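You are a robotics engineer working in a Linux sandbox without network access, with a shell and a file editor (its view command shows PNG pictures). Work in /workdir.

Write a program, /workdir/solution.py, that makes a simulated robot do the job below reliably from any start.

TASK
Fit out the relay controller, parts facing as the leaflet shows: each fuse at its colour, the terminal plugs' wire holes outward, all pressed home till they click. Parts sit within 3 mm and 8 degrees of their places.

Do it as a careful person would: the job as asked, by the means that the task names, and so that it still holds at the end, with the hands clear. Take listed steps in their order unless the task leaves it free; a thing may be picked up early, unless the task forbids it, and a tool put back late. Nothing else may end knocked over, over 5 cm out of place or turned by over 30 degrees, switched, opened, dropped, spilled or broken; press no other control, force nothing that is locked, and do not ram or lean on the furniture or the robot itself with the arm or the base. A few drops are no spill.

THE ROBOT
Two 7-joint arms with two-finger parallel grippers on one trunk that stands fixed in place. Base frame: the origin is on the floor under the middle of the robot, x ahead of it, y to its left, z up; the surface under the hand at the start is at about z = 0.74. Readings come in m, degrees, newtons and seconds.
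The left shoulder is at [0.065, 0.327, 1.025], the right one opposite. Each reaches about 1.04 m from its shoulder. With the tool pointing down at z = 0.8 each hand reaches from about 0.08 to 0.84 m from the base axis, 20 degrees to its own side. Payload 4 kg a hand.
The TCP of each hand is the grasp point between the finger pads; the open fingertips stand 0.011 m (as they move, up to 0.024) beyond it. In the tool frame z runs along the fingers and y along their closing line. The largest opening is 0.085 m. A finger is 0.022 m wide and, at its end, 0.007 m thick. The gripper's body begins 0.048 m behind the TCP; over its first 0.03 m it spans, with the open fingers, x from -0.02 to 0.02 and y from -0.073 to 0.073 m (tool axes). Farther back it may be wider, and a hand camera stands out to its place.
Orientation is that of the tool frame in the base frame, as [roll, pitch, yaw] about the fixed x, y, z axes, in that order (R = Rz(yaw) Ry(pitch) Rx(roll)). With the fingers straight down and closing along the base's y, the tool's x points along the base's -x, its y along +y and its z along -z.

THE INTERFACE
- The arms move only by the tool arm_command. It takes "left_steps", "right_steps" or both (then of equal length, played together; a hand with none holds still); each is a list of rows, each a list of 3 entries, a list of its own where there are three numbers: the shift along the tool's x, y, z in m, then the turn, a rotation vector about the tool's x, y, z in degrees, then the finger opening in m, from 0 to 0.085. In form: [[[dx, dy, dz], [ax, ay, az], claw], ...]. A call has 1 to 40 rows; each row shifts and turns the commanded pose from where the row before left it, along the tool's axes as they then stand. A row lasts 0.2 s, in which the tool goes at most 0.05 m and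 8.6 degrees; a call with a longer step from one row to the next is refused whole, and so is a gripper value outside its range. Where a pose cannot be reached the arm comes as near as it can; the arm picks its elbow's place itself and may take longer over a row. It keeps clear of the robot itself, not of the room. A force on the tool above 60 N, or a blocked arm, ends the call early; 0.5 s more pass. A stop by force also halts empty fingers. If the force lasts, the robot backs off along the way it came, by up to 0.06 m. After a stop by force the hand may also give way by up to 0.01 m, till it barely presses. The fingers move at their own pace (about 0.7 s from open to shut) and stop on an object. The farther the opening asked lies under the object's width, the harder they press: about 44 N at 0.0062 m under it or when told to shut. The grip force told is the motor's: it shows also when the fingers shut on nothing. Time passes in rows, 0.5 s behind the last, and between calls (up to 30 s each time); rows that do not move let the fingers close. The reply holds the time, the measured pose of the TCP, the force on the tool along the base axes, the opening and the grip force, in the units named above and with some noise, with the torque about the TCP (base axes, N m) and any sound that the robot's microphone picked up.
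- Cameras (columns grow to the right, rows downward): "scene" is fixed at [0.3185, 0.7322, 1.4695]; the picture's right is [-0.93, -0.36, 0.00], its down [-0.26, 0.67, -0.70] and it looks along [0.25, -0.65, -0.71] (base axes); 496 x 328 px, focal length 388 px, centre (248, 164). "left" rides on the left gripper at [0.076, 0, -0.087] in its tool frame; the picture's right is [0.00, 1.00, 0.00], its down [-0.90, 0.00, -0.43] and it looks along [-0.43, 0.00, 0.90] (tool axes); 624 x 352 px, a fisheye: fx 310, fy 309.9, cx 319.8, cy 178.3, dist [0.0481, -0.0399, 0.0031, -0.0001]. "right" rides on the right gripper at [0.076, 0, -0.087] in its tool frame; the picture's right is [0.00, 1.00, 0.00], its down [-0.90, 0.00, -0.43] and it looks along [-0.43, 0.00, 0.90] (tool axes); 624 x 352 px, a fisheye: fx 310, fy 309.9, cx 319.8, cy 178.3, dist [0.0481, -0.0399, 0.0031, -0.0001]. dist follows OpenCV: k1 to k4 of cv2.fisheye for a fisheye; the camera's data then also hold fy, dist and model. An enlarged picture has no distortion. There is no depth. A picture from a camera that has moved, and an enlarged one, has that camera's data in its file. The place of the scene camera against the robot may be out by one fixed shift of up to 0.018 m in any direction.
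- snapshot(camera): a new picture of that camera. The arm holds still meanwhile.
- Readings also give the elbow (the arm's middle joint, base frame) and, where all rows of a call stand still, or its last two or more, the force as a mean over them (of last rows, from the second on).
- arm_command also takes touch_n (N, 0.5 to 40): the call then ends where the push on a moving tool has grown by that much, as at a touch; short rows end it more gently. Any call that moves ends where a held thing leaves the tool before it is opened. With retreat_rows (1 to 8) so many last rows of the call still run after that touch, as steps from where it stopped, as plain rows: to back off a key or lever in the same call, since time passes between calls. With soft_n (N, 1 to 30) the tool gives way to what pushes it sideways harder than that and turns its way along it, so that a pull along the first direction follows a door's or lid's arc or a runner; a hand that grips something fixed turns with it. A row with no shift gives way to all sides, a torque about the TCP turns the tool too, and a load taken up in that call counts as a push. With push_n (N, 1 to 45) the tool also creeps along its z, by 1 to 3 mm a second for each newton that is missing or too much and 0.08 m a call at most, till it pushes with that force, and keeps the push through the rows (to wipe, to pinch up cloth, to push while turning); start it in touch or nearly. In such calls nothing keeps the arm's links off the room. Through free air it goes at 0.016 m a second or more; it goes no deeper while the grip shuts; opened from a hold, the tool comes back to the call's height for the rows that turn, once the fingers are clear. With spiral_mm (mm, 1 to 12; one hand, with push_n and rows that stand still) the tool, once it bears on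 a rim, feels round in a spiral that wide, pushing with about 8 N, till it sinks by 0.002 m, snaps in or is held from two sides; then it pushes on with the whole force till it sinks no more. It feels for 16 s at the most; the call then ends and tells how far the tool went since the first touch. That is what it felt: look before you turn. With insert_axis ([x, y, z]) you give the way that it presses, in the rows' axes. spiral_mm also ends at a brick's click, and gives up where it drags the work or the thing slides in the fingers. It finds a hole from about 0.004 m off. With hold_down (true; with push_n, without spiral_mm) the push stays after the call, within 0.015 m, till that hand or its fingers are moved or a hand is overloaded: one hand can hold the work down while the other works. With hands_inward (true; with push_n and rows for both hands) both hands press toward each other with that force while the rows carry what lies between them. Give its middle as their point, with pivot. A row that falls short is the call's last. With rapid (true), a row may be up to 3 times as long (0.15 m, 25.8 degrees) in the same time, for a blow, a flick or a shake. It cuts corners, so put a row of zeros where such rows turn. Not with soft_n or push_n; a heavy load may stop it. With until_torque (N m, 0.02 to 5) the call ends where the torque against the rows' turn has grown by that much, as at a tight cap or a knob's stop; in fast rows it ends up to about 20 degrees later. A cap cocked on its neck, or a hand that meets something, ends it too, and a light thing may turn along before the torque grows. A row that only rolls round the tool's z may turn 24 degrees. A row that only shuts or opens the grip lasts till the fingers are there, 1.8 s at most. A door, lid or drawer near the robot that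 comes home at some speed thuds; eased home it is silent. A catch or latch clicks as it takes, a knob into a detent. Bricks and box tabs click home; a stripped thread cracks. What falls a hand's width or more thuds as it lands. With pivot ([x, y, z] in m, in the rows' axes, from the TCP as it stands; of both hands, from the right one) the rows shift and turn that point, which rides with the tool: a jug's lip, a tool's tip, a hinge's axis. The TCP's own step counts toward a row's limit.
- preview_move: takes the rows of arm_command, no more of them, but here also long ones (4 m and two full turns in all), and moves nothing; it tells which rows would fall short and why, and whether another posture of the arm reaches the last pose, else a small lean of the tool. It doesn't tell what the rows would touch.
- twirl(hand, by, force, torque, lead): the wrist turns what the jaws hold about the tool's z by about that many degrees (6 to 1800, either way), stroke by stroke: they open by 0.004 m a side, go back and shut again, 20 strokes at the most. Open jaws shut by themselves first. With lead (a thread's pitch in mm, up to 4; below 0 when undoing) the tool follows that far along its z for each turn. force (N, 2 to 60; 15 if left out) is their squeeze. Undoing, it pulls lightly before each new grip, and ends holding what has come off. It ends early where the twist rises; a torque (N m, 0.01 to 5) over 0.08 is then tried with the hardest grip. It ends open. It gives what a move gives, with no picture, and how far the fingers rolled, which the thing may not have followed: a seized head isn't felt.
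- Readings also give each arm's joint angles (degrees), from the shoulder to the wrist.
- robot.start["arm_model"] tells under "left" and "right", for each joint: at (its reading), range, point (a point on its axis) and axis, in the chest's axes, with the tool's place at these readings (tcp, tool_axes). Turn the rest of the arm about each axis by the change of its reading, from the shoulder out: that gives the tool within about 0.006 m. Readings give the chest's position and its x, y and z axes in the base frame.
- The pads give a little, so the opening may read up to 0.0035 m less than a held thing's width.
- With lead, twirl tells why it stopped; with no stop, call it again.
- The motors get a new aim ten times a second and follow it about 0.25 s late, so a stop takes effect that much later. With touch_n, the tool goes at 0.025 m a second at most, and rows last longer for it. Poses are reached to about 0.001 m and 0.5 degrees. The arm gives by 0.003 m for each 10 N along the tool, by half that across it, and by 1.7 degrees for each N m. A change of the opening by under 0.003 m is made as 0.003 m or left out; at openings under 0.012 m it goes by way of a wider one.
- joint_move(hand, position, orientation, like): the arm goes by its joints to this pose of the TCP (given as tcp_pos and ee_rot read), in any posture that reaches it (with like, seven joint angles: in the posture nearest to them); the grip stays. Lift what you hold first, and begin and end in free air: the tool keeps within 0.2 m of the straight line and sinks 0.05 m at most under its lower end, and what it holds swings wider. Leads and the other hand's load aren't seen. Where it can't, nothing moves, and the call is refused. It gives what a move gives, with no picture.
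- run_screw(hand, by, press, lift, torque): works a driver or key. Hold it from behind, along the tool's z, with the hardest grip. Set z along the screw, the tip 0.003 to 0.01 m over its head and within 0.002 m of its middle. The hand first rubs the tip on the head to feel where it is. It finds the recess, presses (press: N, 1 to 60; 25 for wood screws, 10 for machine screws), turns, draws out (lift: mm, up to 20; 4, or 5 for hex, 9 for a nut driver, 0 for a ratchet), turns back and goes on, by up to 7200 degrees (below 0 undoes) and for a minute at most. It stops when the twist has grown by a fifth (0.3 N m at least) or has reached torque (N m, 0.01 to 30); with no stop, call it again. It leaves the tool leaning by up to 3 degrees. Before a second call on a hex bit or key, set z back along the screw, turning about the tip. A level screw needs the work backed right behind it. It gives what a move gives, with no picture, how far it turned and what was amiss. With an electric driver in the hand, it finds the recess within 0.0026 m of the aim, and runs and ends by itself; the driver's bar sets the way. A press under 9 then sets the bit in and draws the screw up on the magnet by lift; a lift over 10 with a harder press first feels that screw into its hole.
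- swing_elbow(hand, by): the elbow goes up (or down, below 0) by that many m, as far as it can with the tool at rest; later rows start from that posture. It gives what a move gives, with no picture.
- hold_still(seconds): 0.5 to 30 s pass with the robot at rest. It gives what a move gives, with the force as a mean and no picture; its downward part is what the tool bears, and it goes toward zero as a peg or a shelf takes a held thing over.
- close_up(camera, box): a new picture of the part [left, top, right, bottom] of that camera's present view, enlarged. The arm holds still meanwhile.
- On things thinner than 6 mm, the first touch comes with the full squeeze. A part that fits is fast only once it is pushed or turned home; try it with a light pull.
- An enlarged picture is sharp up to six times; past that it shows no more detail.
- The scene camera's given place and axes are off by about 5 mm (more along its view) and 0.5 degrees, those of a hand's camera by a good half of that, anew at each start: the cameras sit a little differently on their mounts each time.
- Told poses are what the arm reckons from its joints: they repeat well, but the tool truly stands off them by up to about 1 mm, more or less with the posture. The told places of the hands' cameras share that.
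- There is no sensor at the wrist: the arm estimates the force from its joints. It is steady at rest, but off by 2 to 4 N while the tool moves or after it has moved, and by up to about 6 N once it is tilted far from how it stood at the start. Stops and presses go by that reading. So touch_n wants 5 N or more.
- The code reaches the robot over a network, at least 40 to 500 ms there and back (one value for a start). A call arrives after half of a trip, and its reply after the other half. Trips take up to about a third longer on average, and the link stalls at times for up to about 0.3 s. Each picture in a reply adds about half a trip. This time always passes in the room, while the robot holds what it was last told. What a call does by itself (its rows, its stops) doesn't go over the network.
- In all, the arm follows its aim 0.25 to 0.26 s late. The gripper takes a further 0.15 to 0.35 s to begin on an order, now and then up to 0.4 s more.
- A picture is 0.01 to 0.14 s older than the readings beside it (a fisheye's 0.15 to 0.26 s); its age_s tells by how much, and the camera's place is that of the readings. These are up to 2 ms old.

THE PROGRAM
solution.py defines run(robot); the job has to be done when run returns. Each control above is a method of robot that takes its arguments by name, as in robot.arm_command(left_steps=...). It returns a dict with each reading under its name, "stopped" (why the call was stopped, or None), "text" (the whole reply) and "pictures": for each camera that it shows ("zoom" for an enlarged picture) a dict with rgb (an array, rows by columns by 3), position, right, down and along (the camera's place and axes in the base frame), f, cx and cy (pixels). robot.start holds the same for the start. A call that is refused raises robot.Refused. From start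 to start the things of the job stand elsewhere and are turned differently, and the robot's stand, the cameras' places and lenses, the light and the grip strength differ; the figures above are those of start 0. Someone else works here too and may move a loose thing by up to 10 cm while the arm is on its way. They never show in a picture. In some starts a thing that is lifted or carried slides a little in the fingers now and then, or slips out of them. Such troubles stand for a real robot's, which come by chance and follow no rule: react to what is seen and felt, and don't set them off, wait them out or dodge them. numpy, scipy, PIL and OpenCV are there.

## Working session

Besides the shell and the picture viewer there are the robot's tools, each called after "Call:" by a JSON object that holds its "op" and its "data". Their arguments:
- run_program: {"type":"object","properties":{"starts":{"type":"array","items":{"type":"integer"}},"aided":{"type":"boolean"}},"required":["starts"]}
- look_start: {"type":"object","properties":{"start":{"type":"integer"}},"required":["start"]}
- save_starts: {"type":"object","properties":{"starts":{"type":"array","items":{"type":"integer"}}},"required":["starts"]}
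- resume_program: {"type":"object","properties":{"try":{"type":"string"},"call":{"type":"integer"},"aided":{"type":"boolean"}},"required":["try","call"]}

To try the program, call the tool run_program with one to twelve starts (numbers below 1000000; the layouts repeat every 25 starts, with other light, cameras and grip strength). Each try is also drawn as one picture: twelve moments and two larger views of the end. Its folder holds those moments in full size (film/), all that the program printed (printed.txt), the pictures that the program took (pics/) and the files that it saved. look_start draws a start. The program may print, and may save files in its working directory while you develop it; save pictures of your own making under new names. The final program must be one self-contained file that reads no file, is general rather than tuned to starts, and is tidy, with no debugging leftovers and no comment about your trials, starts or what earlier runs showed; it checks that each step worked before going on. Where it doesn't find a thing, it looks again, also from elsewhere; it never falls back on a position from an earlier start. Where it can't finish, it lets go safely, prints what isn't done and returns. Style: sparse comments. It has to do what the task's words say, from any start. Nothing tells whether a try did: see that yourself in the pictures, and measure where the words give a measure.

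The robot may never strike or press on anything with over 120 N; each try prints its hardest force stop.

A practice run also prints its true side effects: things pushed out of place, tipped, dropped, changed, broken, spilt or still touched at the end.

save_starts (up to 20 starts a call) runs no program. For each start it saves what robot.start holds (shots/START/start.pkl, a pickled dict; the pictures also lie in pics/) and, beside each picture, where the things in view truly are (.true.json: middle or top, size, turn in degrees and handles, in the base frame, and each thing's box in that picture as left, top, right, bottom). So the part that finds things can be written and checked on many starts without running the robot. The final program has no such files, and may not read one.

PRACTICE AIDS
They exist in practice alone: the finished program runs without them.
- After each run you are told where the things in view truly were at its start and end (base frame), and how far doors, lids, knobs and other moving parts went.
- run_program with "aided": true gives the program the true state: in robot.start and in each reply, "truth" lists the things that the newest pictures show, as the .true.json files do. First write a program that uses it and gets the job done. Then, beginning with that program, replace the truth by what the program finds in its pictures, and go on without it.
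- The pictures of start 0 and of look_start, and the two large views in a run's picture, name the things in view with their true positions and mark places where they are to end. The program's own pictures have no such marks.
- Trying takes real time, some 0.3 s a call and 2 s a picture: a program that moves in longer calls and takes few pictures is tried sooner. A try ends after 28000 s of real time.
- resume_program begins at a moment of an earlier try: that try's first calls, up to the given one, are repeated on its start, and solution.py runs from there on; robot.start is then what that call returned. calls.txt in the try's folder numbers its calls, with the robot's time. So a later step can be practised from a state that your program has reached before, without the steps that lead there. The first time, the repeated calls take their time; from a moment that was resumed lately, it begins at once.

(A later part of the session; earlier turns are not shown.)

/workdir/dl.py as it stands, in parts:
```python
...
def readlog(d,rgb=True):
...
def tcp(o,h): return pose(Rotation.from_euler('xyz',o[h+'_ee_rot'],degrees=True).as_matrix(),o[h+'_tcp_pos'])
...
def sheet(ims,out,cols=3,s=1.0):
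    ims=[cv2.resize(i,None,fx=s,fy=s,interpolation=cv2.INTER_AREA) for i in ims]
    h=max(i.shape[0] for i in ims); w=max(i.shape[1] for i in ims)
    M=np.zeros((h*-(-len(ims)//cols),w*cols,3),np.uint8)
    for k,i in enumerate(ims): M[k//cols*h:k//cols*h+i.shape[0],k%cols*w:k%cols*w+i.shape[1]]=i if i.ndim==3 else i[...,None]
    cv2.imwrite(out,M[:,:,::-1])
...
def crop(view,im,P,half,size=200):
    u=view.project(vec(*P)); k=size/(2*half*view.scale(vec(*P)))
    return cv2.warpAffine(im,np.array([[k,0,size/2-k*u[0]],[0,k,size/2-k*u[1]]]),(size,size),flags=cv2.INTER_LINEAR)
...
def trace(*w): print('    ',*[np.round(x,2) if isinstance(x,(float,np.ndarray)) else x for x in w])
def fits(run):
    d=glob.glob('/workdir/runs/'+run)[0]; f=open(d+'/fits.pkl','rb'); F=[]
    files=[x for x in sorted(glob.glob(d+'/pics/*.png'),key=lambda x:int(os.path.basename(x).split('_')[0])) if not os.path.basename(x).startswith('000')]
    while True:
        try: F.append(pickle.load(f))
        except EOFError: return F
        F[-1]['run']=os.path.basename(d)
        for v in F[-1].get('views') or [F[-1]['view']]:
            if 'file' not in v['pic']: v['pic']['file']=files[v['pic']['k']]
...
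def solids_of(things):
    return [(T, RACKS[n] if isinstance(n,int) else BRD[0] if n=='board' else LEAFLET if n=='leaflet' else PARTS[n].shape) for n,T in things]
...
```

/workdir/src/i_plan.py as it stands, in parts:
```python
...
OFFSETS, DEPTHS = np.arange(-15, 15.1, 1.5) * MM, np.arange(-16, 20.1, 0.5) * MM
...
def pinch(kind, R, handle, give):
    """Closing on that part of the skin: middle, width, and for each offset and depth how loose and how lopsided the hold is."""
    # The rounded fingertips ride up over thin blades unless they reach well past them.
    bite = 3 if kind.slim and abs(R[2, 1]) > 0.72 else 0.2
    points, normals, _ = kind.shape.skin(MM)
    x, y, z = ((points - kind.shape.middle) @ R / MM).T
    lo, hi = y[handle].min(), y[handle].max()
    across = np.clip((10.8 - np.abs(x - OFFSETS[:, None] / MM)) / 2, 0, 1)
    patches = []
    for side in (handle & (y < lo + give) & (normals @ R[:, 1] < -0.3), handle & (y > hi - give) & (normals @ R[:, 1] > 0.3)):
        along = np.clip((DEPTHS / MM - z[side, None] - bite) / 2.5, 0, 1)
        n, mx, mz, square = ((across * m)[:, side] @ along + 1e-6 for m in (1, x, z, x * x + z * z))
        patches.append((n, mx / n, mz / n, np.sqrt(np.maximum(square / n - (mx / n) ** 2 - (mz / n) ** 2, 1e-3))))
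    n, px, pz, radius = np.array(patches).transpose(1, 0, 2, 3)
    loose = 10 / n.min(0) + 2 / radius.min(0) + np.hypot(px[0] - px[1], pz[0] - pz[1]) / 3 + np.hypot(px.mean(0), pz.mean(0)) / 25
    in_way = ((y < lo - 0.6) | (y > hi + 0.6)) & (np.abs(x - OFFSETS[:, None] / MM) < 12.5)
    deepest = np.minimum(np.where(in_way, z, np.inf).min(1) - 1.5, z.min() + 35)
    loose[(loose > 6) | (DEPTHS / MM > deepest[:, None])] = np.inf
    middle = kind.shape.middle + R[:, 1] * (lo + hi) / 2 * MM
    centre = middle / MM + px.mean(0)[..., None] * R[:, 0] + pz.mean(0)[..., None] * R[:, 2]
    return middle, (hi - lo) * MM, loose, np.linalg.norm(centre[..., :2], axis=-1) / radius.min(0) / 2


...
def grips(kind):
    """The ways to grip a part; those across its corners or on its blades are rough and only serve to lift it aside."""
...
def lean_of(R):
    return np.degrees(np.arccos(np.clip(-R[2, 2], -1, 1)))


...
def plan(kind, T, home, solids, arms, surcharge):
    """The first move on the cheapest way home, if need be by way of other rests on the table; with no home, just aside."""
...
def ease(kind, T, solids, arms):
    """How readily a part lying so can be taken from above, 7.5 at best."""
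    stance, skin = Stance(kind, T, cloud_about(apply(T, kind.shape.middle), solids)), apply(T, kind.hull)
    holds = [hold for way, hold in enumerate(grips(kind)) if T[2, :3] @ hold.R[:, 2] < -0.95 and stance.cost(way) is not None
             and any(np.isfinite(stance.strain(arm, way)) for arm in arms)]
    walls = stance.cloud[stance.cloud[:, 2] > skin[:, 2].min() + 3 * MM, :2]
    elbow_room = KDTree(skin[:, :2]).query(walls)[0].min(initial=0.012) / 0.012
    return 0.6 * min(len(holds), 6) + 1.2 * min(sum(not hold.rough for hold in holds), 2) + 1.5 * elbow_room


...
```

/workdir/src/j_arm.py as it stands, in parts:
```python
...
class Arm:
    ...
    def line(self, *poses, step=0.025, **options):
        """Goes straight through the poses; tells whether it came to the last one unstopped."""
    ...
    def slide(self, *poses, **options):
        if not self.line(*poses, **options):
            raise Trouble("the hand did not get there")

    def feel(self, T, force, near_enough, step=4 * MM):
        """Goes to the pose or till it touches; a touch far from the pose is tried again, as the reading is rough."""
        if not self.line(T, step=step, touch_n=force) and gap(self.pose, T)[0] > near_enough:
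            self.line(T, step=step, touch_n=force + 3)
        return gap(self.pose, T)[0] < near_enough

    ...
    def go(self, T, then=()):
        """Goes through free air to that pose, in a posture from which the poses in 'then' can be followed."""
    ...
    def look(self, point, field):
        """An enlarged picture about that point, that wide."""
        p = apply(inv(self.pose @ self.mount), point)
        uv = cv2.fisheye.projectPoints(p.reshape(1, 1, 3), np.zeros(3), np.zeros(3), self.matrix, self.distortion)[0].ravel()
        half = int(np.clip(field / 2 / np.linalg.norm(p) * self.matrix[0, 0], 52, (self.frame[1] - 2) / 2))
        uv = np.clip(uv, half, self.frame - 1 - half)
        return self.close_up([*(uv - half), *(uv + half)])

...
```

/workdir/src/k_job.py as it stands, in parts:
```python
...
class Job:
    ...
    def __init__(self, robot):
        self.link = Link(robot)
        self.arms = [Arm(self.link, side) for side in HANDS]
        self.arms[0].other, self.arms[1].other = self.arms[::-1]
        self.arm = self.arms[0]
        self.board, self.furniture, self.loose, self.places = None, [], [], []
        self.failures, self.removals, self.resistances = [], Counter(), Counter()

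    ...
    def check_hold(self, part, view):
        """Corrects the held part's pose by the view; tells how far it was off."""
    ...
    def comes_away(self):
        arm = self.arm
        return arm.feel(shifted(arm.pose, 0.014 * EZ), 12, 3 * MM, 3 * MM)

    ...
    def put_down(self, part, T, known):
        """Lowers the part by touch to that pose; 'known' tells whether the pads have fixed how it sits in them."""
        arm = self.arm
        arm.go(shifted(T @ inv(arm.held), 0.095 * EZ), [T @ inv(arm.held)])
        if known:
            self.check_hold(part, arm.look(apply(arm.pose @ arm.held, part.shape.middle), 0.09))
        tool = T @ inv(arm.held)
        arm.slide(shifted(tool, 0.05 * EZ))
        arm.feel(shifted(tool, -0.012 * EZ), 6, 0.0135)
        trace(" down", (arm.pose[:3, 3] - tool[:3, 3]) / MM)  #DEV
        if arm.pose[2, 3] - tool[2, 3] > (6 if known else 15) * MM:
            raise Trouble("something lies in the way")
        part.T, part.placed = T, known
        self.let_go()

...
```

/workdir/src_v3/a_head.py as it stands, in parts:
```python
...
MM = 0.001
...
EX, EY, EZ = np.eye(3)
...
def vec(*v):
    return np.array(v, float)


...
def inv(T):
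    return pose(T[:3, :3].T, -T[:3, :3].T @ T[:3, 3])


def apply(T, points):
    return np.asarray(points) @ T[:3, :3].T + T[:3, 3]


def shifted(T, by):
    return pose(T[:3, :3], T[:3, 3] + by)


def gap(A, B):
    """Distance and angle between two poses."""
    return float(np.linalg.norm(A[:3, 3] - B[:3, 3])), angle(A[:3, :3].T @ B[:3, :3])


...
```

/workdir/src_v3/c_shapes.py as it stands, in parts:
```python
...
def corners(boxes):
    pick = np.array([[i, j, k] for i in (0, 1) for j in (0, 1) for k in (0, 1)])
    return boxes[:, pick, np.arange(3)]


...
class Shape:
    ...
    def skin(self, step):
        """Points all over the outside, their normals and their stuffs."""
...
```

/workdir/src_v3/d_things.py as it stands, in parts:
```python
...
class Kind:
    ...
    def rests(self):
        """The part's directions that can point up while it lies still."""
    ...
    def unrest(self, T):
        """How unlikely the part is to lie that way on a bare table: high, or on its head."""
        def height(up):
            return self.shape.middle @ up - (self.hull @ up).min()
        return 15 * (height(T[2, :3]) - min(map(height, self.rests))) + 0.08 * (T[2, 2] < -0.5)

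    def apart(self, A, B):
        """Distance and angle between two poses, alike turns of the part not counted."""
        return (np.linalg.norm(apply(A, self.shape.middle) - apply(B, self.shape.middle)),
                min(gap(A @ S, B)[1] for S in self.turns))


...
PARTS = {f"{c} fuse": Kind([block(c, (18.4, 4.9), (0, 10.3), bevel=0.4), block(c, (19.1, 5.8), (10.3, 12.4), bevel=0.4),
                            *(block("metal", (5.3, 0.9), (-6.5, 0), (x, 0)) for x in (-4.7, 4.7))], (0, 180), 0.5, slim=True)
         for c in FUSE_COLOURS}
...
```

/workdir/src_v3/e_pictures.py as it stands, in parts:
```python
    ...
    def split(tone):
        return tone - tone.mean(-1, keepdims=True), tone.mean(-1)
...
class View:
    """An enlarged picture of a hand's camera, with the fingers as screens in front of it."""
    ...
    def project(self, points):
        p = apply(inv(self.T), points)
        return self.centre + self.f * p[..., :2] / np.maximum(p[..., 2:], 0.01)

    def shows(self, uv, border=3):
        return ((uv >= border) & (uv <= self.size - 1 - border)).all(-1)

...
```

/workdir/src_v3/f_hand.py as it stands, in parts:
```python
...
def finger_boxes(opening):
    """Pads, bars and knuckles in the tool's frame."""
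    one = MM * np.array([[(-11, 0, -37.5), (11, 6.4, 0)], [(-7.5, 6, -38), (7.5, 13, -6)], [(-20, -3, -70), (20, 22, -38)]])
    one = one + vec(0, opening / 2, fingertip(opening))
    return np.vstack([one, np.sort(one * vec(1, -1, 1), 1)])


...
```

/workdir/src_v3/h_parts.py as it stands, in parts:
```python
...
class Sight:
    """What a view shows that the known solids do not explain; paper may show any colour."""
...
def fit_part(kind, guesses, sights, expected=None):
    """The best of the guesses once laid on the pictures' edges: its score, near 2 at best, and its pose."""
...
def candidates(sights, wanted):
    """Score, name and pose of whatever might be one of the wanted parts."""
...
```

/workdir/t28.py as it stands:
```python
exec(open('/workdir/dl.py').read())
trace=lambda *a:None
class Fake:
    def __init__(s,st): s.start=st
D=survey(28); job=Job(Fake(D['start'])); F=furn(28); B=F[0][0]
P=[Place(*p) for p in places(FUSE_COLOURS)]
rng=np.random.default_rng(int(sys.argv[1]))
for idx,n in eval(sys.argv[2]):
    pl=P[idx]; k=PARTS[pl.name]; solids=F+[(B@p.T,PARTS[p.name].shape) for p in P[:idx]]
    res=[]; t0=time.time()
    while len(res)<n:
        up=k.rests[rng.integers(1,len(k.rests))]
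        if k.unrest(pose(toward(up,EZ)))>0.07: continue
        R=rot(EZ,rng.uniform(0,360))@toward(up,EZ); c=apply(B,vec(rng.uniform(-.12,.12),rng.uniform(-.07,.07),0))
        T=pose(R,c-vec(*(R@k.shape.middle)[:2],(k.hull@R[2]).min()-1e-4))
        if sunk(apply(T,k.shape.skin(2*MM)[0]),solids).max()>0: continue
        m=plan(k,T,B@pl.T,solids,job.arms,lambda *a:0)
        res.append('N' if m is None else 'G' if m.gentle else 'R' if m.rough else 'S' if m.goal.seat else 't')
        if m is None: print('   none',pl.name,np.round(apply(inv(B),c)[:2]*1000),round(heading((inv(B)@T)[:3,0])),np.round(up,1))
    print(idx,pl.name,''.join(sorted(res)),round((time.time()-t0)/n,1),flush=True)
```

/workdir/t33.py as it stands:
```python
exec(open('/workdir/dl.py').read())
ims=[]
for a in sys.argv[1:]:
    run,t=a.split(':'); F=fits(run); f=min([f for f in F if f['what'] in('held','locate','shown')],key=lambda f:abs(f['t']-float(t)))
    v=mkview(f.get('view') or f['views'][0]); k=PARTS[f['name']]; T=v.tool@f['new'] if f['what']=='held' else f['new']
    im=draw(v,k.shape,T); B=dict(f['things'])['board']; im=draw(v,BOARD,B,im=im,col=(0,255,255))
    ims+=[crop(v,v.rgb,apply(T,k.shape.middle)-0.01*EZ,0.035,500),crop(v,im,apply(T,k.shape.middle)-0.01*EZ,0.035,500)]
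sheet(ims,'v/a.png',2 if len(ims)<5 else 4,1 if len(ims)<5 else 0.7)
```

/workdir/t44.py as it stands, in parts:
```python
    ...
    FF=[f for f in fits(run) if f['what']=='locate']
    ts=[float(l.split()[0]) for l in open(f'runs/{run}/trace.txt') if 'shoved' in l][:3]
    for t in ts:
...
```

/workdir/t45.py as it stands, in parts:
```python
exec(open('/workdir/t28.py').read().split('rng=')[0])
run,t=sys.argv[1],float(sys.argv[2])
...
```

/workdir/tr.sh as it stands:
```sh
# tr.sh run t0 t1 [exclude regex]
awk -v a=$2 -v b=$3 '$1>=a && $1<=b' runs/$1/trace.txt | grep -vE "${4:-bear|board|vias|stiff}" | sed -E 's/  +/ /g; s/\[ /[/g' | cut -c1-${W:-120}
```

View /workdir/v/b.png

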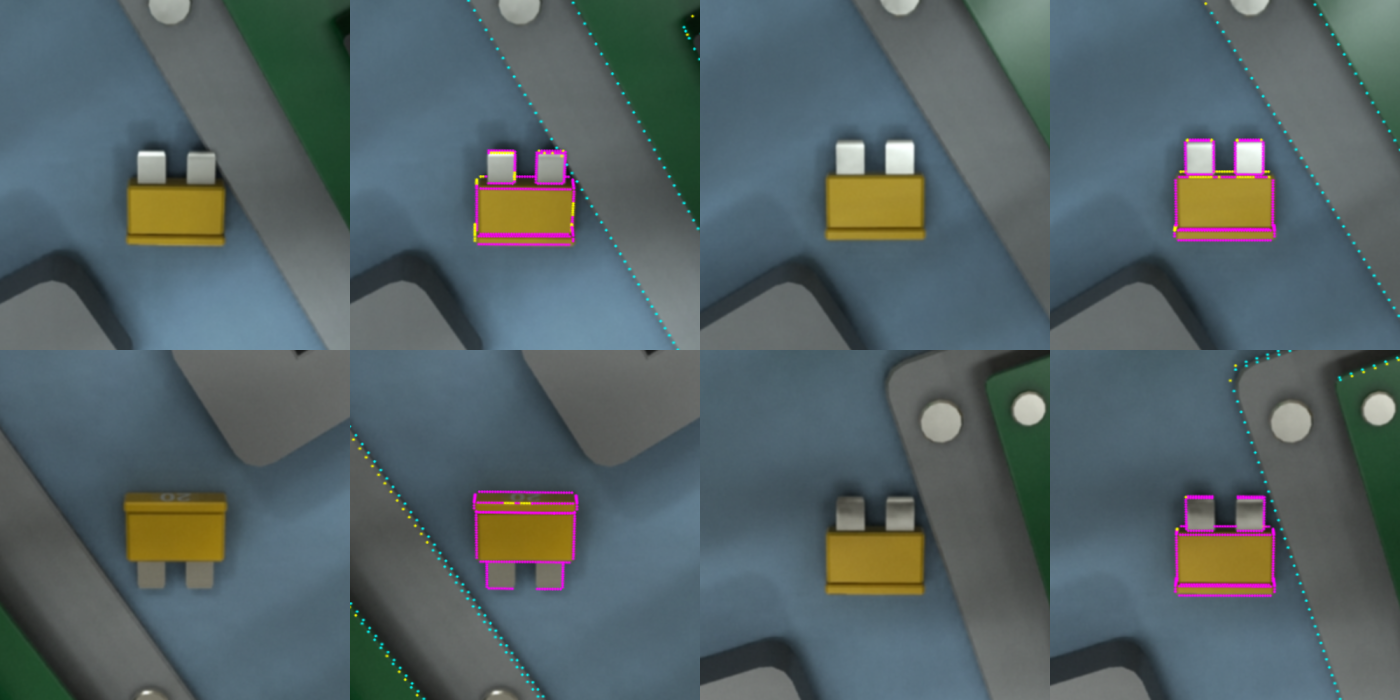

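```bash
cd /workdir && cat > t46.py <<'EOF'
exec(open('/workdir/dl.py').read())
rows=[]
for d in sorted(glob.glob('runs/039*')+glob.glob('runs/04*')):
    run=os.path.basename(d)
    if not os.path.exists(d+'/fits.pkl') or run in('045_start110','045_start114','045_start119'): continue
    T=[l for l in open(d+'/trace.txt') if l.split() and l.split()[0].replace('.','').isdigit()]
    for f in fits(run):
        if f['what']!='grasp': continue
        k=PARTS[f['name']]; p=apply(inv(f['tips']),k.shape.skin(MM)[0])
        m=(np.abs(p[:,0])<11*MM)&(np.abs(p[:,1])>f['width']/2-0.7*MM)&(np.abs(p[:,1])<f['width']/2+0.3*MM)
        if not m.any(): continue
        sides=[p[m&(s*p[:,1]>0),2] for s in(1,-1)]
        if min(map(len,sides))==0: bite=np.nan
        else: bite=min(-s.min() for s in sides)/MM
        L=[l for l in T if f['t']<float(l.split()[0])<f['t']+45]
        g=next((l for l in L if 'gripped' in l),None)
        if g is None: continue
        tg=float(g.split()[0]); bad=[l for l in L if 'TROUBLE' in l and tg<=float(l.split()[0])<tg+8]
        rows.append((bite,f['name'],f['width']/MM,lean_of(f['new']@f['tips']),bool(bad),run,round(tg)))
import collections
for lo,hi in((0,2),(2,2.6),(2.6,3.2),(3.2,4),(4,4.6),(4.6,5.2),(5.2,7),(7,99)):
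    for grp in('fuse19','fuseother','other'):
        R=[r for r in rows if lo<=r[0]<hi and grp==('other' if 'fuse' not in r[1] else 'fuse19' if abs(r[2]-19.1)<0.2 else 'fuseother')]
        if R: print(lo,hi,grp,len(R),'failed',sum(r[4] for r in R),[(r[5][:3]+r[5][9:],r[6],r[1][:5],round(r[2]),round(r[3]),'F'*r[4]) for r in R][:5] if hi<4.1 else '')
EOF
python3 t46.py | cut -c1-260
```

```text
0 2 fuse19 10 failed 9 [('044115', 251, 'yello', 19, 3, 'F'), ('046157', 273, 'yello', 19, 4, 'F'), ('046157', 322, 'yello', 19, 3, 'F'), ('046157', 382, 'yello', 19, 3, 'F'), ('046157', 542, 'yello', 19, 2, 'F')]
0 2 fuseother 23 failed 5 [('0404', 776, 'yello', 25, 2, ''), ('0404', 1458, 'yello', 25, 2, ''), ('0410', 190, 'red f', 25, 2, ''), ('0410', 352, 'yello', 25, 2, ''), ('0413', 365, 'green', 25, 3, '')]
2 2.6 fuse19 1 failed 0 [('0404', 1390, 'yello', 19, 12, '')]
2 2.6 fuseother 1 failed 0 [('04212', 350, 'yello', 22, 2, '')]
2.6 3.2 fuse19 5 failed 1 [('0394', 726, 'yello', 19, 2, ''), ('04211', 298, 'yello', 19, 32, ''), ('04322', 256, 'yello', 19, 38, ''), ('044124', 186, 'blue ', 19, 2, 'F'), ('046151', 363, 'yello', 19, 2, '')]
2.6 3.2 other 3 failed 0 [('0429', 1065, 'displ', 48, 39, ''), ('045134', 924, 'displ', 48, 39, ''), ('046159', 749, 'displ', 48, 39, '')]
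3.2 4 fuse19 29 failed 7 [('0404', 877, 'yello', 19, 3, ''), ('0404', 966, 'yello', 19, 2, ''), ('0411', 347, 'blue ', 19, 8, ''), ('04213', 252, 'blue ', 19, 3, ''), ('04213', 449, 'green', 19, 13, '')]
3.2 4 fuseother 1 failed 0 [('045134', 448, 'yello', 22, 3, '')]
3.2 4 other 29 failed 3 [('0410', 1162, 'radio', 28, 0, ''), ('0411', 1498, 'radio', 28, 0, ''), ('0413', 977, 'radio', 28, 0, ''), ('0416', 1047, 'contr', 50, 0, ''), ('0416', 1091, 'radio', 28, 0, '')]
4 4.6 fuse19 4 failed 0 
4 4.6 other 44 failed 1 
4.6 5.2 fuse19 5 failed 2 
4.6 5.2 other 1 failed 0 
5.2 7 fuse19 9 failed 0 
5.2 7 other 16 failed 0 
7 99 fuse19 70 failed 3 
7 99 fuseother 50 failed 0 
7 99 other 370 failed 8 
```

```bash
cd /workdir && python3 - <<'EOF'
p='src/i_plan.py'; s=open(p).read()
s=s.replace('''    patches = []
    for side in (''','''    patches, shallowest = [], -np.inf
    for side in (''')
s=s.replace('''        along = np.clip((DEPTHS / MM - z[side, None] - bite) / 2.5, 0, 1)
''','''        along = np.clip((DEPTHS / MM - z[side, None] - bite) / 2.5, 0, 1)
        shallowest = max(shallowest, z[side].min(initial=99) + 2.7)
''')
s=s.replace('''loose[(loose > 6) | (DEPTHS / MM > deepest[:, None])] = np.inf''','''loose[(loose > 6) | (DEPTHS / MM < shallowest) | (DEPTHS / MM > deepest[:, None])] = np.inf''')
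s=s.replace("skin[:, 2].min() + 3 * MM, :2]","skin[:, 2].min() + 2 * MM, :2]")
open(p,'w').write(s)
EOF
cat > t47.py <<'EOF'
exec(open('/workdir/t28.py').read().split('rng=')[0])
import collections
cnt=collections.Counter()
for d in sorted(glob.glob('runs/04[1-6]*')+glob.glob('runs/040*')):
    run=os.path.basename(d)
    if run in('045_start110','045_start114','045_start119'): continue
    T=[l for l in open(d+'/trace.txt') if l.split() and l.split()[0].replace('.','').isdigit()]
    for f in fits(run):
        if f['what']!='grasp': continue
        k=PARTS[f['name']]; W=grips(k)[f['way']]
        off=W.R.T@(f['tips'][:3,3]-W.middle); i=np.abs(OFFSETS-off[0]).argmin(); j=np.abs(DEPTHS-off[2]).argmin()
        L=[l for l in T if f['t']<float(l.split()[0])<f['t']+45]
        g=next((l for l in L if 'gripped' in l),None)
        if g is None: continue
        tg=float(g.split()[0]); bad=any('TROUBLE' in l and tg<=float(l.split()[0])<tg+8 for l in L)
        ok=np.isfinite(W.loose[i,j]); cnt[bool(ok),bad]+=1
        if not ok:
            S=solids_of(f['things']); m=plan(k,f['new'],None,S,job.arms,lambda *a:0)
            print(run,round(tg),f['name'],round(f['width']/MM),'FAILED'*bad,'now:',m and (round(m.width/MM),round(m.cost,1),'rough'*int(m.rough),'awk'*int(m.awkward)),flush=True)
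print(cnt)
EOF
python3 t47.py
```

```text
040_start4 538 yellow fuse 21  now: (21, np.float64(44.7), 'rough', '')
040_start4 1334 yellow fuse 25  now: (25, np.float64(45.9), 'rough', '')
041_start0 1293 relay 27  now: (21, np.float32(6.1), '', '')
041_start0 1350 relay 27  now: (27, np.float32(8.3), '', '')
041_start1 960 green fuse 25  now: (25, np.float64(46.1), 'rough', '')
041_start3 365 green fuse 25  now: (25, np.float64(43.5), 'rough', '')
041_start6 446 green fuse 23  now: (23, np.float64(42.9), 'rough', '')
041_start6 1236 relay 27  now: (27, np.float32(8.8), '', '')
041_start6 1288 relay 27  now: (21, np.float32(5.9), '', '')
042_start11 1186 relay 27  now: (21, np.float32(6.1), '', '')
042_start11 1244 relay 27  now: (27, np.float32(11.2), '', '')
042_start12 350 yellow fuse 22  now: (22, np.float64(43.7), 'rough', '')
042_start12 1079 relay 27  now: (27, np.float32(6.1), '', '')
042_start13 1376 relay 27  now: (27, np.float32(6.2), '', '')
042_start13 1430 relay 27  now: (27, np.float32(6.1), '', '')
042_start9 1471 relay 27  now: (27, np.float32(7.2), '', '')
042_start9 1523 relay 27  now: (21, np.float32(5.9), '', '')
042_start9 1580 relay 40  now: (40, np.float32(11.0), '', '')
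043_start17 1133 relay 27  now: (21, np.float32(6.1), '', '')
043_start17 1227 relay 27  now: (21, np.float32(5.9), '', '')
043_start20 107 relay 27  now: (27, np.float32(8.0), '', '')
043_start21 890 display module 30  now: (30, np.float32(6.2), '', '')
043_start22 1327 relay 27  now: (21, np.float32(6.1), '', '')
043_start22 1453 relay 27  now: (21, np.float32(5.9), '', '')
043_start22 1576 relay 27  now: (21, np.float32(5.9), '', '')
044_start104 1017 relay 27  now: (27, np.float32(6.1), '', '')
044_start105 1066 relay 27  now: (21, np.float32(6.1), '', '')
044_start105 1113 relay 27  now: (27, np.float32(6.1), '', '')
044_start105 1219 relay 27  now: (21, np.float32(5.9), '', '')
044_start105 1274 relay 40  now: (40, np.float32(10.9), '', '')
044_start108 941 relay 27  now: (27, np.float32(7.8), '', '')
044_start108 980 relay 27  now: (21, np.float32(5.9), '', '')
044_start108 1038 relay 27  now: (27, np.float32(7.5), '', '')
044_start115 251 yellow fuse 19 FAILED now: (25, np.float64(65.8), 'rough', 'awk')
044_start115 1101 relay 27 FAILED now: (27, np.float32(6.1), '', '')
044_start115 1232 relay 27  now: (21, np.float32(5.9), '', '')
044_start116 1077 relay 27  now: (27, np.float32(7.2), '', '')
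044_start123 276 yellow fuse 23  now: (23, np.float64(43.0), 'rough', '')
044_start123 412 green fuse 25  now: (25, np.float64(44.3), 'rough', '')
044_start123 1072 relay 27  now: (21, np.float32(6.1), '', '')
044_start123 1110 relay 27  now: (27, np.float32(6.1), '', '')
044_start123 1373 relay 27  now: (21, np.float32(5.9), '', '')
046_start157 273 yellow fuse 19 FAILED now: (25, np.float64(45.7), 'rough', '')
046_start157 322 yellow fuse 19 FAILED now: (19, np.float64(35.5), '', '')
046_start157 382 yellow fuse 19 FAILED now: (19, np.float64(35.5), '', '')
046_start157 542 yellow fuse 19 FAILED now: (25, np.float64(46.1), 'rough', '')
046_start157 595 yellow fuse 19 FAILED now: (25, np.float64(65.9), 'rough', 'awk')
046_start157 637 yellow fuse 19 FAILED now: None
046_start157 731 yellow fuse 19 FAILED now: (19, np.float64(38.4), '', '')
046_start157 1891 yellow fuse 23 FAILED now: None
046_start157 2055 yellow fuse 19 FAILED now: (24, np.float64(43.3), 'rough', '')
046_start157 2089 yellow fuse 19  now: (19, np.float64(36.6), '', '')
Counter({(True, False): 596, (False, False): 41, (True, True): 30, (False, True): 11})
```

```bash
cd /workdir && cat t43.py | cut -c1-250; cat > t48.py <<'EOF'
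exec(open('/workdir/dl.py').read())
run,a,b=sys.argv[1],float(sys.argv[2]),float(sys.argv[3])
for name,kw,o in readlog('runs/'+run,False):
    if isinstance(o,dict) and 'left_tcp_pos' in o and a<=o['time']<=b:
        h=kw.get('hand') or ('left' if 'left_steps' in kw else 'right' if 'right_steps' in kw else None)
        if h: print(o['time'],name,len(kw.get(h+'_steps',[])),{k:v for k,v in kw.items() if k in('touch_n',)},np.array(o[h+'_tcp_pos'])*1000,o[h+'_force'],o[h+'_gripper_width'],o[h+'_finger_force'],str(o.get('stopped'))[:70])
EOF
python3 t48.py 046_start157 726 738; python3 t48.py 045_start124 440 453; grep -l "does not come away" runs/0[34]*/trace.txt
```

```text
from dl import *
run,t0,t1=sys.argv[1],float(sys.argv[2]),float(sys.argv[3])
for name,kw,o in readlog('runs/'+run,False):
    if isinstance(o,dict) and 'time' in o and t0<=o['time']<=t1 and 'left_tcp_pos' in o:
        h=kw.get('hand') or ('left' if 'left_steps' in kw else 'right' if 'right_steps' in kw else None)
        if h: print(o['time'],name,h,len(kw.get(h+'_steps',[])),o[h+'_tcp_pos'],o[h+'_joint angles'],o[h+'_force'],str(o.get('stopped'))[:110], o['text'][o['text'].find('short')-60:][:200] if 'short' in o['text'] else '')
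726.4 arm_command 14 {'touch_n': 8} [664.2  31.  768.7] [2.1, 1.4, -1.3] 0.0244 0.0 None
727.8 arm_command 4 {'touch_n': 6} [664.4  31.5 767.9] [0.2, 0.6, 3.7] 0.0248 0.7 None
729.0 arm_command 3 {} [664.3  31.5 767.9] [1.1, 0.8, 6.9] 0.0248 0.8 None
729.8 arm_command 1 {} [664.4  31.3 767.9] [1.3, 1.6, 3.6] 0.0244 0.4 None
731.0 arm_command 1 {} [664.4  31.8 768.3] [0.3, 0.9, 3.3] 0.0191 21.7 None
732.6 arm_command 5 {'touch_n': 12} [663.5  31.6 778.5] [1.3, 1.3, -3.4] 0.0191 21.1 None
734.0 arm_command 4 {} [665.5  31.3 769.1] [1.5, 1.6, -1.6] 0.0191 21.7 None
735.5 arm_command 1 {} [665.3  31.3 768.9] [1.5, 1.3, -1.7] 0.0248 0.1 None
737.4 arm_command 6 {} [660.3  29.8 838.9] [2.1, 1.0, -2.0] 0.0248 0.0 None
442.6 arm_command 14 {'touch_n': 8} [604.7 258.8 765.2] [-0.4, 0.3, -1.0] 0.03 0.1 None
443.8 arm_command 3 {'touch_n': 6} [604.9 258.8 764.2] [0.1, 1.4, 3.3] 0.03 0.0 None
445.0 arm_command 3 {} [604.7 258.5 764.1] [0.0, 0.7, 6.5] 0.0303 0.7 None
445.8 arm_command 1 {} [604.9 259.  764.2] [0.3, 0.8, 3.0] 0.03 0.5 None
447.0 arm_command 1 {} [605.6 259.1 765.6] [0.8, 2.6, 4.3] 0.0226 42.9 None
448.6 arm_command 5 {'touch_n': 12} [604.4 259.1 776.2] [-0.2, 0.7, -1.8] 0.0226 43.0 None
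449.9 arm_command 4 {} [606.1 259.1 765.7] [-1.0, -0.1, -1.7] 0.0226 42.7 None
451.1 arm_command 1 {} [606.  259.  765.6] [-0.7, -0.3, -1.4] 0.0292 0.2 None
452.9 arm_command 6 {} [604.5 258.5 836.2] [-0.6, -0.3, -0.5] 0.0292 0.1 None
runs/040_start4/trace.txt
runs/043_start17/trace.txt
runs/044_start115/trace.txt
runs/045_start110/trace.txt
runs/045_start124/trace.txt
runs/046_start157/trace.txt
```

```bash
cd /workdir && python3 - <<'EOF'
p='src/j_arm.py'; s=open(p).read()
s=s.replace('''        if not self.line(T, step=step, touch_n=force) and gap(self.pose, T)[0] > near_enough:
''','''        self.line(T, step=step, touch_n=force)
        if gap(self.pose, T)[0] > near_enough:
''')
open(p,'w').write(s)
p='src/k_job.py'; s=open(p).read()
s=s.replace("arm.feel(shifted(arm.pose, 0.014 * EZ), 12, 3 * MM, 3 * MM)","arm.feel(shifted(arm.pose, 0.014 * EZ), 12, 6 * MM, 3 * MM)")
open(p,'w').write(s)
EOF
W=135 bash tr.sh 046_start157 1797 2130 'bear|board|vias|  found|locate' | head -40; echo; W=135 bash tr.sh 046_start149 830 900 'bear|board|vias|locate'; echo;  W=135 bash tr.sh 046_start151 1400 1440 'bear|board|vias|locate'; echo; W=135 bash tr.sh 046_start150 920 1130 'bear|board|vias|locate|  found' 
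```

```text
1797.3 SURVEY 6 1 missing []
1797.3 yellow fuse -> shove right [24. 0. 0.] -4.67
1826.7 shoved [12.05 -0.19 -0.64] [12. 0. 0.] [-0.3 1.8 -1.3]
1833.0 yellow fuse -> table 87 right [0.68 0.03 0.74] tilt 91 lean 1>3 w 19 cost 16.5 shallow 
1833.0 TROUBLE Trouble out of reach
1842.2 search []
1842.2 yellow fuse -> table 87 right [0.68 0.03 0.74] tilt 91 lean 1>3 w 19 cost 16.7 shallow 
1842.2 TROUBLE Trouble out of reach
1847.8 search []
1858.7 yellow fuse -> table 87 left [0.68 0.03 0.74] tilt 91 lean 1>3 w 19 cost 16.8 shallow 
1891.2 gripped 0.0 of 23.3 [1.36 2.44 0.41] [-0.1 -0.5 7.4] 17.7
1893.1 TROUBLE Trouble the fingers did not close on the yellow fuse
1908.1 search []
1908.1 yellow fuse -> shove left [12. 0. 0.] -4.84
1953.0 shoved [12.48 0.52 -0.32] [12. 0. 0.] [-0.3 -2.1 0.4]
2007.3 SURVEY 6 1 missing []
2027.7 yellow fuse -> table 87 left [0.69 0.04 0.74] tilt 87 lean 3>3 w 19 cost 11.7 shallow 
2054.8 gripped 0.0 of 19.1 [0.45 -0.72 0.82] [-1.2 -2.3 5.7] 12.3
2056.6 TROUBLE Trouble the fingers did not close on the yellow fuse
2062.6 search []
2062.6 yellow fuse -> table 87 left [0.69 0.04 0.74] tilt 87 lean 3>3 w 19 cost 14.2 shallow 
2089.0 gripped 19.1 of 19.1 [0.62 0.51 -1.02] [-0.9 -4. 4.3] 21.7
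2106.2 (stiff fit 1.18 0.45 0.0 )
2106.2 held 1.32 [-1.32 0.17 0.9 ] 0.01 
2107.7 heard thud
2107.7 TROUBLE Slipped the part left the fingers
2124.6 search []

 837.0 gripped 20.8 of 21.1 [0.35 -0.35 0.44] [1.3 -0.1 0.1] 35.9
 854.2 (stiff fit 1.24 0.06 0.01 )
 854.2 held 1.44 [-0.2 -0.03 0.82] -4.88 
 860.0 down [-0.16 -0.18 11.25]
 860.0 TROUBLE Trouble something lies in the way
 868.3 down [0.45 -0.11 10.04]
 888.0 search []

1401.8 peck 12 [1.76 -0.8 2.75] 0.1
1407.7 peck 12 [0.26 0.31 2.75] 0.0
1413.3 peck 12 [1.86 -1.9 3.25] 0.1
1419.0 peck 12 [-0.34 -1.29 2.55] 0.0
1425.4 peck 12 [-2.14 -0.39 -1.55] 0.2
1426.8 peck 16 [-2.04 -0.59 -1.75] 0.4
1428.2 peck 20 [-1.84 -0.69 -1.85] 0.5
1429.5 peck 24 [-1.94 -0.59 -1.95] 0.6
1430.9 TROUBLE Trouble the hand did not get there

 938.3 gripped 27.9 of 28.0 [-0.04 -0.47 -0.42] [0.5 1. 0.2] 45.2
 941.6 heard thud
 941.6 TROUBLE Slipped the part left the fingers
 948.6 search ['radio module']
 952.6 search ['radio module']
 956.5 search ['radio module']
 960.5 search ['radio module']
1042.0 SURVEY 6 5 missing ['radio module']
1124.2 SURVEY 6 6 missing []
1124.2 radio module -> seat left [0.31 -0.02 0.76] tilt 61 lean 41>20 w 28 cost 3.0 
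```

```bash
cd /workdir && python3 t48.py 046_start149 854 870; W=135 bash tr.sh 046_start149 800 838 'bear|board|vias|locate|stripes';  W=135 bash tr.sh 046_start151 1300 1402 'bear|vias|locate'; W=135 bash tr.sh 046_start150 1124 1160 'bear|vias'; grep -n "radio" runs/046_start150/trace.txt | head -8 | cut -c1-120
```

```text
855.8 arm_command 2 {} [420.4  60.8 807.4] [2.5, 4.1, -2.8] 0.0208 35.4 None
858.9 arm_command 16 {'touch_n': 6} [420.5  60.1 768.4] [2.3, 3.5, -0.3] 0.0208 36.0 stopped in row 13 (left hand): the force on the tool changed by as muc
860.0 arm_command 6 {'touch_n': 9} [419.8  60.5 768.9] [1.5, 3.4, -0.9] 0.0208 36.2 stopped in row 3 (left hand): the force on the tool changed by as much
861.4 arm_command 4 {} [419.5  61.5 865.4] [2.7, 2.0, -5.0] 0.0208 35.8 None
863.1 joint_move 0 {} [420.1 -59.5 852.6] [1.7, 2.4, -3.4] 0.0208 35.7 None
864.1 arm_command 2 {} [419.9 -59.5 807.8] [4.2, 4.1, -4.6] 0.0208 35.8 None
867.1 arm_command 16 {'touch_n': 6} [420.4 -59.1 769.1] [3.2, 1.9, -3.7] 0.0208 36.0 stopped in row 12 (left hand): the force on the tool changed by as muc
868.3 arm_command 6 {'touch_n': 9} [420.4 -59.5 767.9] [3.1, 3.1, -3.2] 0.0208 35.6 stopped in row 3 (left hand): the force on the tool changed by as much
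869.8 arm_command 1 {} [420.2 -59.3 768.4] [3.0, 3.5, 1.2] 0.0267 0.0 None
 837.0 gripped 20.8 of 21.1 [0.35 -0.35 0.44] [1.3 -0.1 0.1] 35.9
1303.8 held 1.19 [-0.02 -0.14 -0.06] -0.01 
1303.8 board 0.7 [0.05 -0.06 0. ] 752.62 -89.99
1311.4 peck 12 [0.16 -0.04 -3.91] 0.9
1312.7 peck 16 [0.06 0.16 -4.41] 1.4
1315.5 heard snap
1316.8 PUSHED 1 6.0
1321.4 shown 0.47507423 0.62 0.89 
1321.4 HOME relay
1321.4 relay -> seat right [0.74 0.24 0.75] tilt 90 lean 40>50 w 27 cost 4.1 
1351.9 gripped 26.7 of 27.0 [0.03 -0.77 0.25] [-1.7 -1.8 2.5] 28.7
1362.8 (stiff fit 0.7 0.59 0.02 )
1362.8 held 0.89 [-0.25 -0.06 -0.1 ] 9.75 
1362.8 board 0.61 [-0.18 -0.87 -0.04] 752.58 -89.88
1366.8 held 1.32 [0.05 -0.06 0.08] 0.02 
1366.8 board 0.61 [0.06 0.01 0.03] 752.6 -89.89
1373.0 peck 12 [-0.24 -0.59 2.55] 0.1
1378.8 peck 12 [1.26 0.21 2.85] 0.1
1384.7 peck 12 [0.06 -0.29 2.85] 0.1
1390.2 peck 12 [-0.04 0.71 2.75] 0.1
1396.0 peck 12 [-0.54 0.11 2.65] 0.0
1401.8 peck 12 [1.76 -0.8 2.75] 0.1
1124.2 board match 0.59
1124.2 found radio module [0.31 -0.02 0.76] 
1124.2 SURVEY 6 6 missing []
1124.2 radio module -> seat left [0.31 -0.02 0.76] tilt 61 lean 41>20 w 28 cost 3.0 
1138.5 locate 1.33 1.87 0.75 
1142.0 locate 1.28 0.11 0.55 
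1150.1 gripped 27.9 of 28.0 [-0.39 0.14 -0.7 ] [0.1 -1. 0.2] 44.6
9:  75.6    found radio module [ 0.35 -0.02  0.75] 
275: 917.9 radio module -> seat right [ 0.35 -0.02  0.75] tilt 0 lean 0>0 w 28 cost 1.2  
281: 948.6 search ['radio module']
282: 952.6 search ['radio module']
283: 956.5 search ['radio module']
284: 960.5 search ['radio module']
293:1042.0 SURVEY 6 5 missing ['radio module']
295:1124.2    found radio module [ 0.31 -0.02  0.76] 
```

```bash
cd /workdir && python3 t33.py 046_start149:854 046_start151:1366;  W=135 bash tr.sh 046_start149 760 838 'bear|board|vias|stripes' | tail -8; W=135 bash tr.sh 046_start149 888 960 'bear|board|vias|stripes' | head -8;  W=135 bash tr.sh 046_start151 1431 1570 'bear|board|vias|stripes|locate' | head -20
```

```text
 779.3 heard snap
 780.6 PUSHED 1 6.6
 784.9 shown 0.05797858 0.5 0.92 
 784.9 HOME plug
 784.9 plug -> table 90 left [0.5 -0. 0.75] tilt 180 lean 30>60 w 21 cost 9.8 
 805.8 locate 1.39 1.46 178.58 
 819.2 locate 1.42 0.26 0.43 
 837.0 gripped 20.8 of 21.1 [0.35 -0.35 0.44] [1.3 -0.1 0.1] 35.9
 888.0 search []
 901.6 plug -> seat right [0.42 -0.08 0.75] tilt 90 lean 70>20 w 21 cost 5.0 
 923.6 locate 1.51 5.59 10.69 
 926.6 locate 1.53 0.14 0.31 
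 933.8 gripped 20.8 of 21.1 [-0.05 0.32 1.13] [0. 0.5 2.2] 35.5
 947.8 held 1.3 [0.15 0.04 0.23] -0.02 
 950.5 held 1.42 [0.01 0. 0.12] -0.01 
 956.0 peck 12 [0.52 -0.11 -2.25] 0.7
1441.1 down [-0.37 0.34 3.17]
1451.7 search []
1451.7 relay -> seat right [0.48 -0.3 0.76] tilt 0 lean 0>0 w 27 cost 0.8 
1481.3 gripped 26.7 of 27.0 [0.01 0.28 -0.39] [-1.1 -0.9 3. ] 28.6
1495.2 (stiff fit 1.24 0.07 0.01 )
1495.2 held 1.32 [-0.55 -0.01 0.6 ] -0.01 
1499.3 held 1.4 [-0.11 -0.08 -0.08] 0.0 
1506.2 peck 12 [-0.04 -0.27 -3.49] 0.6
1507.5 peck 16 [0.26 -0.37 -4.69] 1.8
1510.2 heard snap
1511.6 PUSHED 1 6.6
1516.2 shown 0.81868577 0.42 0.89 
1516.2 HOME relay
1528.7 relay -> table 90 left [0.82 0.23 0.75] tilt 90 lean 20>20 w 27 cost 7.5 
1554.9 gripped 27.2 of 27.0 [0.53 0.03 -0.47] [-1.3 -1.3 0.2] 28.7
1563.0 TROUBLE Slipped the part left the fingers
```

View /workdir/v/a.png

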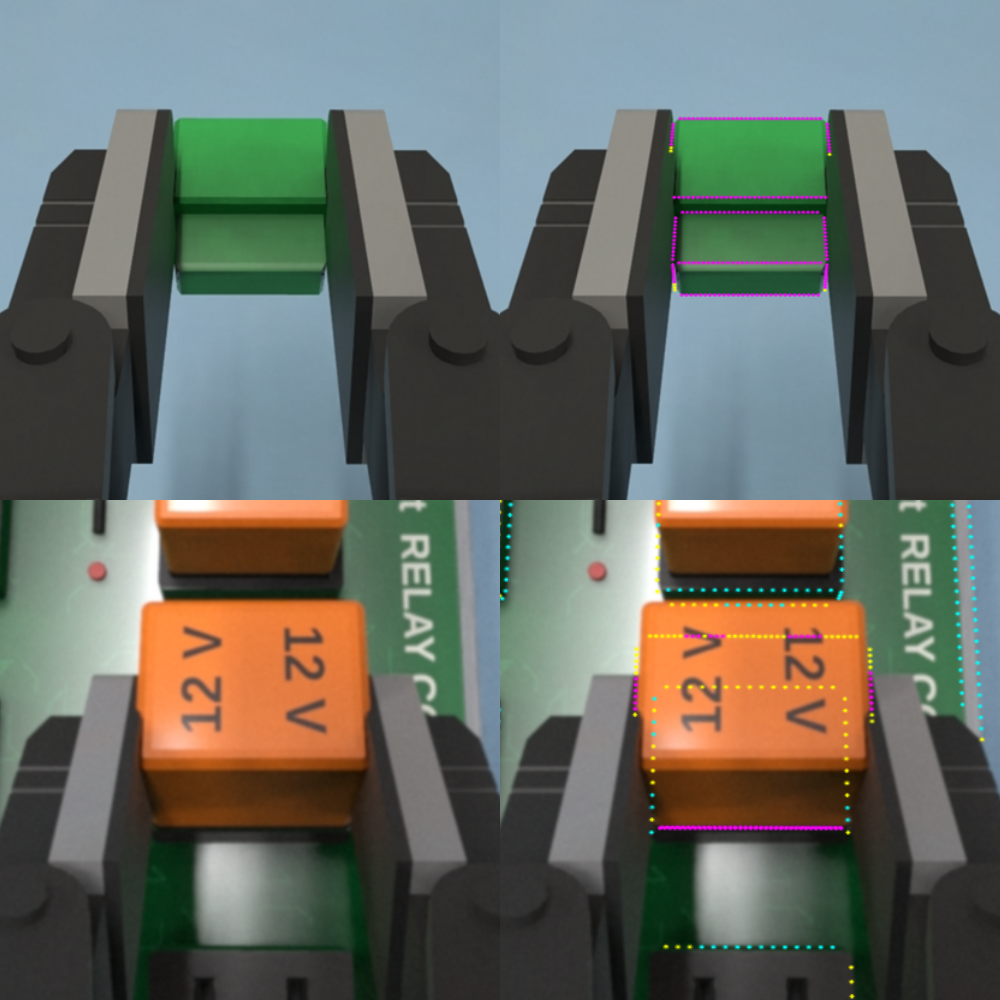

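```bash
cd /workdir && cat > t49.py <<'EOF'
exec(open('/workdir/dl.py').read())
run='046_start149'
for name,kw,o in readlog('runs/'+run,False):
    if isinstance(o,dict) and 'left_tcp_pos' in o and o['time'] in(837.0,858.9): T=tcp(o,'left'); print(o['time'],T,lean_of(T),o['left_joint angles'],o['left_elbow'],o['text'][:300])
for f in fits(run):
    if 815<f['t']<860:
        print(f['what'],f['t'])
        if f['what']=='held': P=T@f['new']; print(P, apply(P,PARTS['plug'].hull)[:,2].min(), apply(T,corners(finger_boxes(0.021)).reshape(-1,3))[:,2].reshape(-1,8).min(1))
        if f['what']=='grasp': print(f['new'],f['tips'])
EOF
python3 t49.py
```

```text
837.0 [[-0.84  0.44  0.31  0.49]
 [ 0.41  0.9  -0.15  0.  ]
 [-0.34  0.   -0.94  0.77]
 [ 0.    0.    0.    1.  ]] 20.100238465400167 [18.2, 48.1, -33.2, 107.6, 76.4, 28.8, 99.3] [0.357, 0.2391, 1.308] time: 837.0
left_tcp_pos: [0.4897, 0.0028, 0.7699]
left_ee_rot: [179.9, 20.1, 154.1]
left_force: [1.3, -0.1, 0.1]
left_mean force: [1.19, -0.08, -0.04]
left_ft_torque: [-0.04, 0.2, -0.05]
left_gripper_width: 0.0208
left_finger_force: 35.9
left_joint angles: [18.2, 48.1, -33.2, 107.6, 76.4, 28.8, 99.
858.9 [[-0.   -1.    0.    0.42]
 [-0.27  0.   -0.96  0.06]
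 [ 0.96 -0.   -0.27  0.77]
 [ 0.    0.    0.    1.  ]] 74.20022224464878 [-14.5, 72.0, -12.7, 115.5, 97.6, -61.2, 5.5] [0.4459, 0.435, 1.1562] time: 858.9
left_tcp_pos: [0.4205, 0.0601, 0.7684]
left_ee_rot: [-179.7, -74.2, -90.3]
left_force: [2.3, 3.5, -0.3]
left_ft_torque: [-0.3, 0.47, -0.13]
left_gripper_width: 0.0208
left_finger_force: 36.0
left_joint angles: [-14.5, 72.0, -12.7, 115.5, 97.6, -61.2, 5.5]
left_elbow: [0.4459, 0.435, 1.15
locate 819.2
grasp 819.2
[[-0.43 -0.9   0.    0.5 ]
 [-0.9   0.43 -0.   -0.  ]
 [ 0.   -0.   -1.    0.75]
 [ 0.    0.    0.    1.  ]] [[-0.   -1.    0.    0.  ]
 [ 0.94 -0.   -0.34  0.  ]
 [ 0.34 -0.    0.94  0.01]
 [ 0.    0.    0.    1.  ]]
held 854.2
[[ 1.   -0.   -0.    0.42]
 [-0.   -0.01 -1.    0.04]
 [ 0.    1.   -0.01  0.76]
 [ 0.    0.    0.    1.  ]] 0.7503681553483128 [0.75 0.76 0.75 0.75 0.76 0.75]
```

```bash
cd /workdir && python3 - <<'EOF'
p='src/k_job.py'; s=open(p).read()
old=s[s.index("        arm = self.arm\n        arm.go(shifted(T @ inv(arm.held), 0.095"):s.index("        arm.slide(shifted(tool, 0.05 * EZ))")]
s=s.replace(old,'''        arm, tool = self.arm, T @ inv(self.arm.held)
        arm.go(shifted(tool, 0.095 * EZ), [tool])
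        if known:
            self.check_hold(part, arm.look(apply(arm.pose @ arm.held, part.shape.middle), 0.09))
            if lean_of(T @ inv(arm.held)) < max(lean_of(tool), 55):
                tool = T @ inv(arm.held)
''')
open(p,'w').write(s)
EOF
grep -n "def mkview" -A8 dl.py | cut -c1-200; grep "camera" runs/046_start150/trace.txt; cat > t50.py <<'EOF'
exec(open('/workdir/dl.py').read())
trace=lambda *a:None
run='046_start150'; L=readlog('runs/'+run,True); F=fits(run)
f=[f for f in F if f['what']=='locate' and f['t']>1124][0]; S=solids_of(f['things']); c=apply(f['new'],PARTS['radio module'].shape.middle); k=PARTS['radio module']
ref={}
for g in F:
    if g['what']=='locate':
        r=g['views'][0]; h='left' if abs(np.array(r['args'][2])[1,3]-0)<9 and any(np.allclose(tcp(o,'left')[:3,3],r['args'][2][:3,3]) for n,kw,o in L if isinstance(o,dict) and 'left_tcp_pos' in o and abs(o['time']-g['t'])<12) else 'right'
        ref[h]=r['args'][:2]
ims=[]
for name,kw,o in L:
    if not isinstance(o,dict): continue
    if 'left_tcp_pos' in o: last=o
    if name=='close_up' and 941<last['time']<1124:
        h=kw['camera']; v=View(o['pictures']['zoom'],*ref[h],tcp(last,h),last[h+'_gripper_width'])
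        if v.shows(v.project(c),10):
            s=Sight(v,S); C=list(candidates([s],['radio module']))
            sc=fit_part(k,[(0,f['new'],True)],[s])
            print(last['time'],h,v.project(c).round(),'cands',[(round(a,2),np.round(k.apart(T,f['new'])*vec(1000,1))) for a,n,T in C],'true',round(sc[0],2),'unrest',k.unrest(sc[1]),(k.rests@sc[1][2,:3]).max())
            ims.append(crop(v,v.rgb,c,0.035,300))
sheet(ims,'v/a.png',4)
EOF
python3 t50.py | cut -c1-220
```

```text
69:def mkview(vd):
70-    p=dict(vd['pic']); p['rgb']=cv2.imread(p['file'])[:,:,::-1].copy()
71-    a=vd['args']; v=View(p,a[0],a[1],a[2],float(a[3])); v.truth=vd['truth']; return v
72-BRD=[BOARD]
73-def solids_of(things):
74-    return [(T, RACKS[n] if isinstance(n,int) else BRD[0] if n=='board' else LEAFLET if n=='leaflet' else PARTS[n].shape) for n,T in things]
75-def tile(f,size=300,wide=1.5):
76-    v=mkview(f['view'] if 'view' in f else f['views'][0]); k=PARTS[f['name']]
77-    T=v.tool@(f['new'] if f['new'] is not None else f['held']) if f['what']=='held' else f['new']
  21.9 camera left [-3.8  -0.9  -2.34] 0.38
  42.4 camera right [-1.12 -4.82  2.7 ] 0.45
948.6 right [569. 222.] cands [(np.float64(0.83), array([2., 1.]))] true 0.83 unrest 0.10429116950994172 0.9999997628781822
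948.6 right [ 86. 222.] cands [(np.float64(0.83), array([2., 2.]))] true 0.83 unrest 0.10431346219735298 0.9999996230957016
952.6 right [568. 382.] cands [(np.float64(0.81), array([2., 1.]))] true 0.81 unrest 0.10438941559315151 0.9999989614509371
952.6 right [ 85. 382.] cands [(np.float64(0.83), array([2., 1.]))] true 0.83 unrest 0.10440700191514825 0.9999987088546334
956.5 right [566. 225.] cands [(np.float64(0.86), array([2., 1.]))] true 0.87 unrest 0.10431429353693557 0.9999996035122752
956.5 right [ 83. 226.] cands [(np.float64(0.87), array([2., 1.]))] true 0.88 unrest 0.10431788950588708 0.9999995530703472
960.5 right [566. 382.] cands [(np.float64(0.81), array([2., 1.]))] true 0.81 unrest 0.10436441132670488 0.9999992241947973
960.5 right [ 82. 382.] cands [(np.float64(0.82), array([2., 1.]))] true 0.81 unrest 0.10440009803528284 0.9999988490293241
1042.0 right [209. 257.] cands [(np.float64(0.83), array([2., 1.]))] true 0.85 unrest 0.10441509429656842 0.9999986631159308
1055.3 right [546. 383.] cands [(np.float64(1.21), array([2., 1.]))] true 1.22 unrest 0.10447586817797046 0.9999991547453159
1119.5 left [284.  26.] cands [(np.float64(0.73), array([ 2., 16.])), (np.float64(0.75), array([ 2., 16.]))] true 0.68 unrest 0.1042866846197373 0.9999997856892783
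```

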